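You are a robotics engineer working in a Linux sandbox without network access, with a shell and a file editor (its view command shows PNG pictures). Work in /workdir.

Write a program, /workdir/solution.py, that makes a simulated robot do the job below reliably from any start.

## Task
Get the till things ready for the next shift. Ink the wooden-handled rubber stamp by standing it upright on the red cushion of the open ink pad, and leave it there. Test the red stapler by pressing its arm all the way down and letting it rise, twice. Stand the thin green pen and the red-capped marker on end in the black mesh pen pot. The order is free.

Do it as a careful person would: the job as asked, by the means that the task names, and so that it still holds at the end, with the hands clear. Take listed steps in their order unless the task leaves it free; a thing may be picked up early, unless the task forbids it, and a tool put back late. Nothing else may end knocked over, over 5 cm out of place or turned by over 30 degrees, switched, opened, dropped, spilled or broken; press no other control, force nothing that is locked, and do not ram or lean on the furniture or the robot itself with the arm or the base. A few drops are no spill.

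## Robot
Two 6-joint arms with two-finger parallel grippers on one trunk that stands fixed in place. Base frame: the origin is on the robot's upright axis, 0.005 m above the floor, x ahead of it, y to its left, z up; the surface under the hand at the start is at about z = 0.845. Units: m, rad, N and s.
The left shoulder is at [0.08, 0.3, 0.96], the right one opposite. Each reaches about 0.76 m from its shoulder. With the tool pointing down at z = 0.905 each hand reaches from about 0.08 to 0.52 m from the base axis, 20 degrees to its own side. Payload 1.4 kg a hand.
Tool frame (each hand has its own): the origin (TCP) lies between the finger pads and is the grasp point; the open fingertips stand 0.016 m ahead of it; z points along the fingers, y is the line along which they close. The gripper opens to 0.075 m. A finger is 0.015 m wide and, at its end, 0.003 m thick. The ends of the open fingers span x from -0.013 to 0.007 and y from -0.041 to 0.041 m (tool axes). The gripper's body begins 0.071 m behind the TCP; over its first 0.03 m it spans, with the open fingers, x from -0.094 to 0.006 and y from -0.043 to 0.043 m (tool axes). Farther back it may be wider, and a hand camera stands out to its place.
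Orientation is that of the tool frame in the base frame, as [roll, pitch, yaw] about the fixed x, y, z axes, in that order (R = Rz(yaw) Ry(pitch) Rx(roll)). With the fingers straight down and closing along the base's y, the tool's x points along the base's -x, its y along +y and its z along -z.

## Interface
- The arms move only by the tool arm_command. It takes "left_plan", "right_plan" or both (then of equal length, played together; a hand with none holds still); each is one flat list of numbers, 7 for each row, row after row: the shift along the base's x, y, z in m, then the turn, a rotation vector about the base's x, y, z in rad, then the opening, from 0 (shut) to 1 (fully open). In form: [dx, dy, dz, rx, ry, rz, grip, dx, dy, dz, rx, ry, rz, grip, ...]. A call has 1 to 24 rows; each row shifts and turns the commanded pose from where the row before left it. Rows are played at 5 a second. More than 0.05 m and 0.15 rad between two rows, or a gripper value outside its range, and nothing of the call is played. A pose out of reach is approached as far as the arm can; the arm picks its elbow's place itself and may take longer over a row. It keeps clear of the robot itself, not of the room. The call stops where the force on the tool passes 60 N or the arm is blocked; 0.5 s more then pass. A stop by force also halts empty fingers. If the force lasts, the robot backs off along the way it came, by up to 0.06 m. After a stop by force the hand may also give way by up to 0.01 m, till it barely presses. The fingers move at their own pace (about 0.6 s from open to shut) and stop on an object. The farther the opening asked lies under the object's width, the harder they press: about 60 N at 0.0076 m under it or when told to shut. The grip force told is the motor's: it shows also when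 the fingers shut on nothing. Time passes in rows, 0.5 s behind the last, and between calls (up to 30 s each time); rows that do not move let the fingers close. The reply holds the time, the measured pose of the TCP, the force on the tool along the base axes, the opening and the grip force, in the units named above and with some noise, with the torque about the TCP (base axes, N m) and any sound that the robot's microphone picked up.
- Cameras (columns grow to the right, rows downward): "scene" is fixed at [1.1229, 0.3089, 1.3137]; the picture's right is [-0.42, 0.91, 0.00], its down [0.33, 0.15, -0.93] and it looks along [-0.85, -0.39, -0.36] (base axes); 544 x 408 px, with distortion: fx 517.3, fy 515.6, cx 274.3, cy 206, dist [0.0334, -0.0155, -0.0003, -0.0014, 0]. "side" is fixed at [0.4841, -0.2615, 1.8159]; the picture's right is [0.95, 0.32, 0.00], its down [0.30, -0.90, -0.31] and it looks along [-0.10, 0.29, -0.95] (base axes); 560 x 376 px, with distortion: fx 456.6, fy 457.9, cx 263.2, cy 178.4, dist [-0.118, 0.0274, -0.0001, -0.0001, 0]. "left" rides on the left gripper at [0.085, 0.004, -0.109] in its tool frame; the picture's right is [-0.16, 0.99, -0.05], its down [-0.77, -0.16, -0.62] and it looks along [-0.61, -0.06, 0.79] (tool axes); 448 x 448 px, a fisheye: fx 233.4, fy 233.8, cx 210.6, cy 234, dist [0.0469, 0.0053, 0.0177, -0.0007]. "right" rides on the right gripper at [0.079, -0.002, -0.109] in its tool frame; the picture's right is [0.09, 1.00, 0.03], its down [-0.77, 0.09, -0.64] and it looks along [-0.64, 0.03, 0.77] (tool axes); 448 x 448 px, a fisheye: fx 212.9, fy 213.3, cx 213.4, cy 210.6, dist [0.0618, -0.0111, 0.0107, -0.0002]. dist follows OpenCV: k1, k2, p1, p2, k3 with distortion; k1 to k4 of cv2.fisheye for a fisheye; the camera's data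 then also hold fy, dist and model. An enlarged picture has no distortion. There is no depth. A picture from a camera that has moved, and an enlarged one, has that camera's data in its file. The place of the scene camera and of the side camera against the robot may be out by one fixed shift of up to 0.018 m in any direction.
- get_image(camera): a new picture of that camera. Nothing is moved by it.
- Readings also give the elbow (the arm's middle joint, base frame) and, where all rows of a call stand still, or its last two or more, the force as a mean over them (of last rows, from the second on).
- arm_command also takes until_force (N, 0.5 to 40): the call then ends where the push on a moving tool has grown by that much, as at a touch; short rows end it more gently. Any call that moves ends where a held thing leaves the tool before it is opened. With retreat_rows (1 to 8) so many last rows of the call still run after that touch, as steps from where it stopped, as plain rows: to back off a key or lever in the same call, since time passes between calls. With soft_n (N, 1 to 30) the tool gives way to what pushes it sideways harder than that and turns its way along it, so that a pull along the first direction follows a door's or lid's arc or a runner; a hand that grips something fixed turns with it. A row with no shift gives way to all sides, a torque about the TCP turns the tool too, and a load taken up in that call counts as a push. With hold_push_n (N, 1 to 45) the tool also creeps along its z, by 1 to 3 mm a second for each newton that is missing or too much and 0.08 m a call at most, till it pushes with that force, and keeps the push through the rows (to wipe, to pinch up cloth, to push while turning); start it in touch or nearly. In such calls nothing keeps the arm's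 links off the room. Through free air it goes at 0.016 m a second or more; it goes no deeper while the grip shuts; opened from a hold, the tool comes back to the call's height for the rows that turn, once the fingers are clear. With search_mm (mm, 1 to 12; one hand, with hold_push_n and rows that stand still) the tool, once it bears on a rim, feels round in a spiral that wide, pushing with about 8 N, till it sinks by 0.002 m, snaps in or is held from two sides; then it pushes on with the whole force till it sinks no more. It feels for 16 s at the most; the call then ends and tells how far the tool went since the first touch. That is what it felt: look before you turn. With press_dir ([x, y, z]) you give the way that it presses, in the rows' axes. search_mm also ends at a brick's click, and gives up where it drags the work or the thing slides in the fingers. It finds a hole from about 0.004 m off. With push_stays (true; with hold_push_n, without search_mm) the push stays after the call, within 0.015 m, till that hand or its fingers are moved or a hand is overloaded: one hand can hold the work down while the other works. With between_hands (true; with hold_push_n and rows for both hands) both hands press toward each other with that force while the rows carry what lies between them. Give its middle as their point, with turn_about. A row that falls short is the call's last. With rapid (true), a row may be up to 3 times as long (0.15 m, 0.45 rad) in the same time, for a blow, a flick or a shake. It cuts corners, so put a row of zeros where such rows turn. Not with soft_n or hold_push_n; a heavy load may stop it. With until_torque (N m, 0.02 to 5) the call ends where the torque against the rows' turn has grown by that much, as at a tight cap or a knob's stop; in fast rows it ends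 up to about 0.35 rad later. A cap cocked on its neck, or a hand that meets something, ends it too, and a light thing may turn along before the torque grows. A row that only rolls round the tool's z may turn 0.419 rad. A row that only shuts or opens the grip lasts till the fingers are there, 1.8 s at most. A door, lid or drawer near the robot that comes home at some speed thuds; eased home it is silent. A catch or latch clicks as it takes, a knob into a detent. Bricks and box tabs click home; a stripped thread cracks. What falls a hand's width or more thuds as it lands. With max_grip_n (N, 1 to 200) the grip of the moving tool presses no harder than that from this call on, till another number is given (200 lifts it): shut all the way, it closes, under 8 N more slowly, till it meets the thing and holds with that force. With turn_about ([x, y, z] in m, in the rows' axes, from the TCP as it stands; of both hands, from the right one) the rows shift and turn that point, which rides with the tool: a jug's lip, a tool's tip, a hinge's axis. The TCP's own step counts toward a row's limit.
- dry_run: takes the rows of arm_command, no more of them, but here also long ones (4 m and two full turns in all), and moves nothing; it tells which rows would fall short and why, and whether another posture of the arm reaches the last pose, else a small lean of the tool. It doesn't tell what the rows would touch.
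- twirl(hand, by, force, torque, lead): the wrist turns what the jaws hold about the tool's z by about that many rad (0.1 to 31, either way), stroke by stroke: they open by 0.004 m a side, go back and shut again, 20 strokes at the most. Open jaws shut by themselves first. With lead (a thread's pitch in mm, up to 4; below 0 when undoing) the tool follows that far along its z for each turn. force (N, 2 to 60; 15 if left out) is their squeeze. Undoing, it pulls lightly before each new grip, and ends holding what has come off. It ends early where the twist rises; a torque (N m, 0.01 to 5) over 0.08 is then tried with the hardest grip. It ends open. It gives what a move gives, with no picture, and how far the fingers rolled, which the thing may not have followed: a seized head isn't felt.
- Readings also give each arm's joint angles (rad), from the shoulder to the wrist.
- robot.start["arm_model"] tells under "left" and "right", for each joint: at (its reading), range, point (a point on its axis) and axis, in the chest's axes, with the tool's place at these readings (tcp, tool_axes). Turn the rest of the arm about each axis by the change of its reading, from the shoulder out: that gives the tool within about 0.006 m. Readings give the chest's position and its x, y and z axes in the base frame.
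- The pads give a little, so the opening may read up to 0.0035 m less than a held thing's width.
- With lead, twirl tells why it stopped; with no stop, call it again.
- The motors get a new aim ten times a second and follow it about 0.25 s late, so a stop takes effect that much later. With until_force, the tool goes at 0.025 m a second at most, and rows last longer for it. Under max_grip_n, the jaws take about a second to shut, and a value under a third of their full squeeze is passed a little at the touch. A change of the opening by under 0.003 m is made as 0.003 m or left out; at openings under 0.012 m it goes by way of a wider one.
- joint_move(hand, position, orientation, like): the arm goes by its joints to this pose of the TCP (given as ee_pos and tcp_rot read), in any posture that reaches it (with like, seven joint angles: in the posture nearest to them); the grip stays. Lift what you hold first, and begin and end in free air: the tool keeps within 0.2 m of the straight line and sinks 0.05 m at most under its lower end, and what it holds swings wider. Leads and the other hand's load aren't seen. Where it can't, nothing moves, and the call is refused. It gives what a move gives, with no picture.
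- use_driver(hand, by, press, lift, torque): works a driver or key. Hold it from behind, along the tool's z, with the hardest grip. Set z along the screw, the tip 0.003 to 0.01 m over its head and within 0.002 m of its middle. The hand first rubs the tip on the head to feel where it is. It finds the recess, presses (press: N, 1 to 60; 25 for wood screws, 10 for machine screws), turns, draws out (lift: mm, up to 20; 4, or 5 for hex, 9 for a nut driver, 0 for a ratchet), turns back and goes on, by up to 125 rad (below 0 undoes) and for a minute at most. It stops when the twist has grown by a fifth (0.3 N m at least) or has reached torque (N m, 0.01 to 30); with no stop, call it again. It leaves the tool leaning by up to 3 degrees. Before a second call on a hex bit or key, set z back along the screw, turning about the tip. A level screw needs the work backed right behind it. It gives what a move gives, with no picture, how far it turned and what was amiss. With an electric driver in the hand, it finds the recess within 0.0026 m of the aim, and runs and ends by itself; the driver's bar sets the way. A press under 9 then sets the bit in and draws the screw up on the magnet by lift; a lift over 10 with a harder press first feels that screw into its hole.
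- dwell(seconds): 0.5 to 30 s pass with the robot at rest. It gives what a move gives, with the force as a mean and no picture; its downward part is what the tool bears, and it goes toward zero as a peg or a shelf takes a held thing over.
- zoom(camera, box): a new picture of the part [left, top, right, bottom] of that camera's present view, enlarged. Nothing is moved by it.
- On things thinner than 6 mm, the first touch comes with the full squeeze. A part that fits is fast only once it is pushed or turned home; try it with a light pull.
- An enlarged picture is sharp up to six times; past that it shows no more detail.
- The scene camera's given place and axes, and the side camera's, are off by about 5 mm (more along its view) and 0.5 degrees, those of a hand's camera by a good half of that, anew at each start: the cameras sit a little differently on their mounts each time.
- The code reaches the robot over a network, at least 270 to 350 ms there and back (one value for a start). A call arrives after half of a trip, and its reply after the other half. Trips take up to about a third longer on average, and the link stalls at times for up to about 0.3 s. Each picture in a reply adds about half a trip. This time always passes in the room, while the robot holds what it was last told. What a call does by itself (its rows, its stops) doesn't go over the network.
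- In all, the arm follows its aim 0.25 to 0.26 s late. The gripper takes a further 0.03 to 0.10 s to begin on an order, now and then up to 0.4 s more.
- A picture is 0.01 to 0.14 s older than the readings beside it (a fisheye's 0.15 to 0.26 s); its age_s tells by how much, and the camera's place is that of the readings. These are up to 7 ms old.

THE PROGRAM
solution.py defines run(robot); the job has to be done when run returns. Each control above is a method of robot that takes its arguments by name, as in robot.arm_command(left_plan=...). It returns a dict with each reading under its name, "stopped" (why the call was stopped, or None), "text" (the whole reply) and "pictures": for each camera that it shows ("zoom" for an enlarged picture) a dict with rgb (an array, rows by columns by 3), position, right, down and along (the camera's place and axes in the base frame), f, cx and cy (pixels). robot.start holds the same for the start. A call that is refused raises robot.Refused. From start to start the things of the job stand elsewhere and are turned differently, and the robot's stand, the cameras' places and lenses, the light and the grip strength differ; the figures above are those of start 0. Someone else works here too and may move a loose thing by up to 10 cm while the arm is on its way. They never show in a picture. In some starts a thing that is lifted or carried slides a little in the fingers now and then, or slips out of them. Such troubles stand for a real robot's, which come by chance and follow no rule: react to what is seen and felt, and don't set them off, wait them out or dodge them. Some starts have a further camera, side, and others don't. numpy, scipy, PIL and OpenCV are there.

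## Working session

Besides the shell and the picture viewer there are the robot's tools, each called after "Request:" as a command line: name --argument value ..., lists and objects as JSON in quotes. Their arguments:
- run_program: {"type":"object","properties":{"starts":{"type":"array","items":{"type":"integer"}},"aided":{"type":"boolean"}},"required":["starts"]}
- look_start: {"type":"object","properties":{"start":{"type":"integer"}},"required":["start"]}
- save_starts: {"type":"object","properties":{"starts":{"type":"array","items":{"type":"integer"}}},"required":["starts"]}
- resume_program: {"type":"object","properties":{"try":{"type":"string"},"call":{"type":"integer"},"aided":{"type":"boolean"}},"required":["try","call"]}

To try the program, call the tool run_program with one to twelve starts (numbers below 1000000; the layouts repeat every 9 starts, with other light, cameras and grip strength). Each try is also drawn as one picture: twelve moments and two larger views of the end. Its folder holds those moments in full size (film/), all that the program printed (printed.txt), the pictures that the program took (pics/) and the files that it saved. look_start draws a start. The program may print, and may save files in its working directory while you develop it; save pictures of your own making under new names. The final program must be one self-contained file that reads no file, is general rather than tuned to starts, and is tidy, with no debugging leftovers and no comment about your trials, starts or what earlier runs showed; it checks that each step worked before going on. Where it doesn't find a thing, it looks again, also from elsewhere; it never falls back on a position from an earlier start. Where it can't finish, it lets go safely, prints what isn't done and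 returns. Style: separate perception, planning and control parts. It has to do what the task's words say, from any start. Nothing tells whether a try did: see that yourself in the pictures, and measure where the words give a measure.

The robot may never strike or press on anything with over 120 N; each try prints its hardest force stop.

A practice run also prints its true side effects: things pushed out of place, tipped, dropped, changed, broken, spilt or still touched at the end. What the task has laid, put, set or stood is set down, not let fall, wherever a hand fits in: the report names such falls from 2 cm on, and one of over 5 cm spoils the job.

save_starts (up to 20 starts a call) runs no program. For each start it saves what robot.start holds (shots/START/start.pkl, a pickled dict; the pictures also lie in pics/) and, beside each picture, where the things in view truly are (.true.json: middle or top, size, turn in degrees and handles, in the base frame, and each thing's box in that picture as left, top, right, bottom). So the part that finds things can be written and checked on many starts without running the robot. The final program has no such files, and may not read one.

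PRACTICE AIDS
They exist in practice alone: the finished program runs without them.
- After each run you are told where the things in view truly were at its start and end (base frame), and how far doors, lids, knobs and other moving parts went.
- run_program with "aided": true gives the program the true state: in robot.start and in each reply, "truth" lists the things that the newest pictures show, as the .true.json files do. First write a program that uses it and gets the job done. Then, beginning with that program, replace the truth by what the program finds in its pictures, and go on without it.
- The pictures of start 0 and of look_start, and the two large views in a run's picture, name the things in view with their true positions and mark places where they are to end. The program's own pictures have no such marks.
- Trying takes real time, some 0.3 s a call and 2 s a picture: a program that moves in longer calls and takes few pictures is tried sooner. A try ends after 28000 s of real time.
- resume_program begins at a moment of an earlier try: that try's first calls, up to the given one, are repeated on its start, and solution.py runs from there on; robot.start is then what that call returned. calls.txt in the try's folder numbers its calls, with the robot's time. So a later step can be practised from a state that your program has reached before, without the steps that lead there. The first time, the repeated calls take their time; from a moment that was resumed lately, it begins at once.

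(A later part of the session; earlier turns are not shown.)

View /tmp/ends035.png

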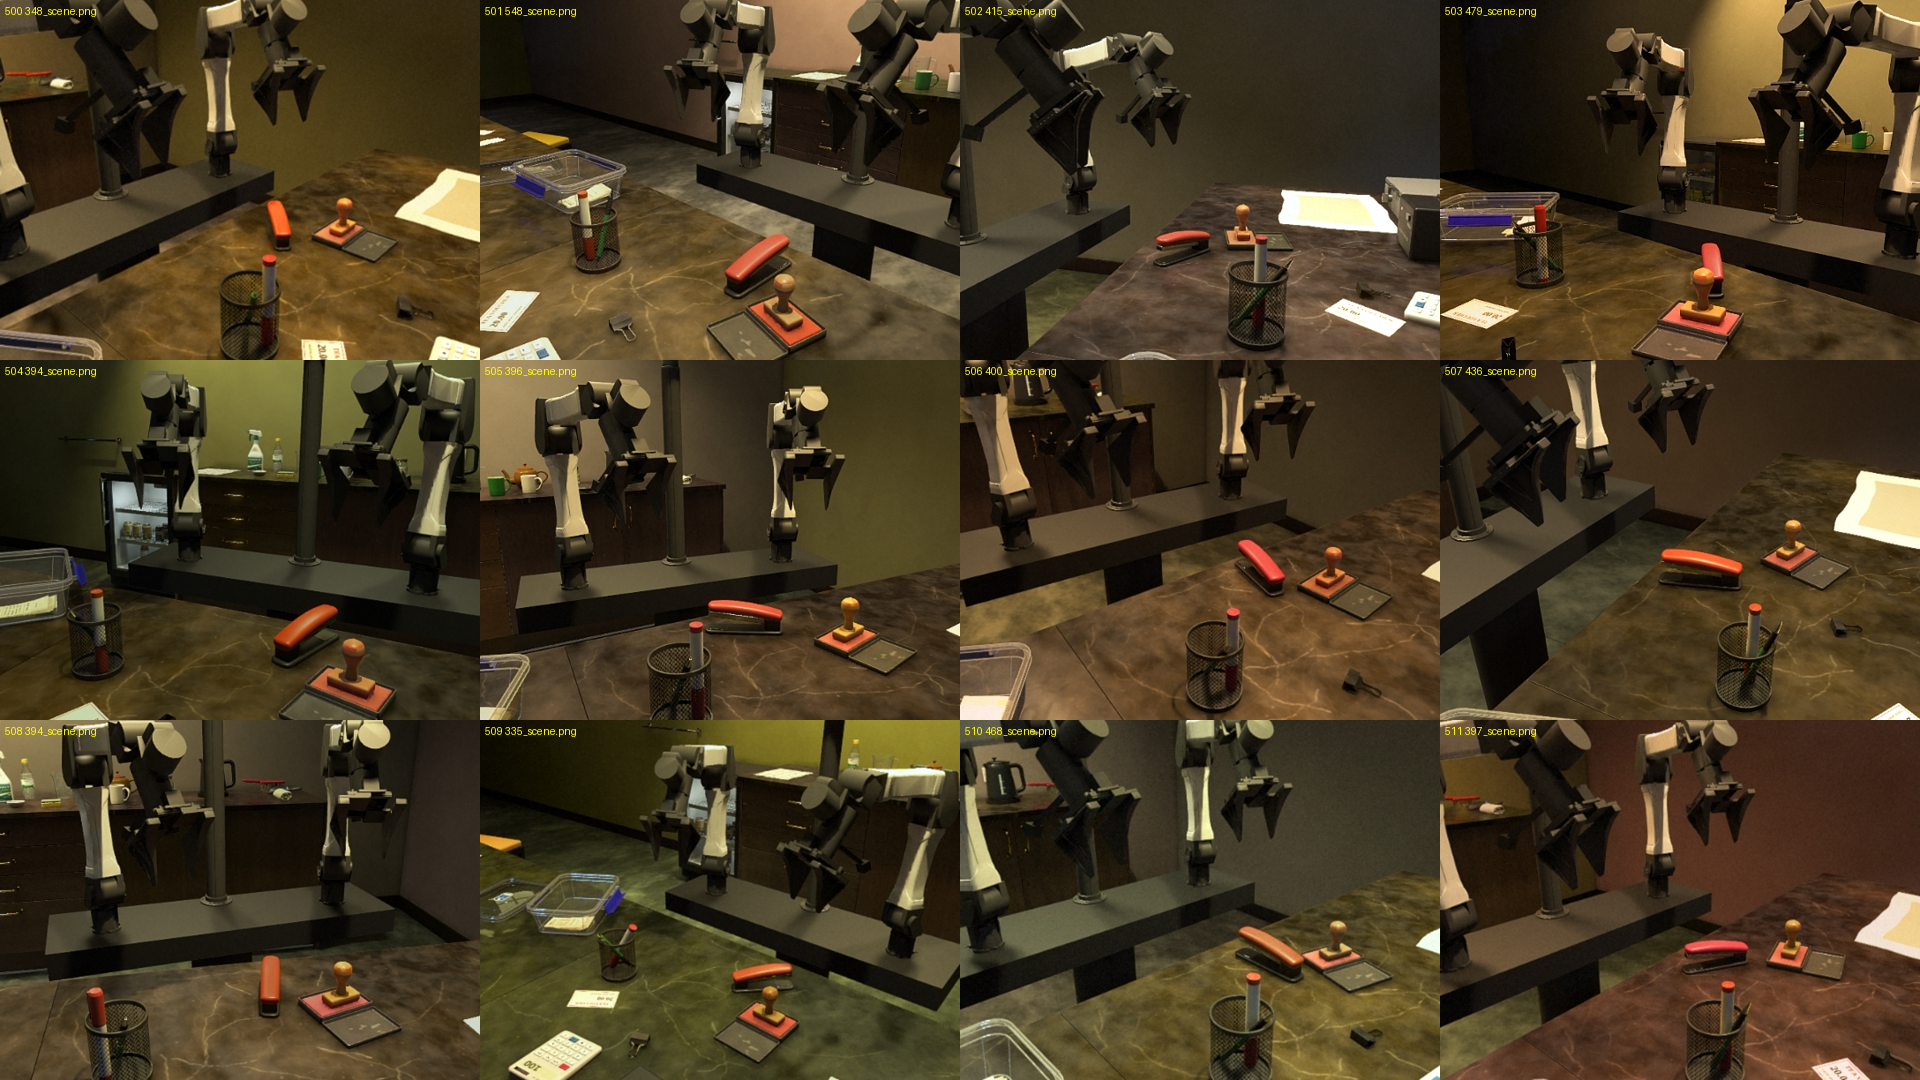

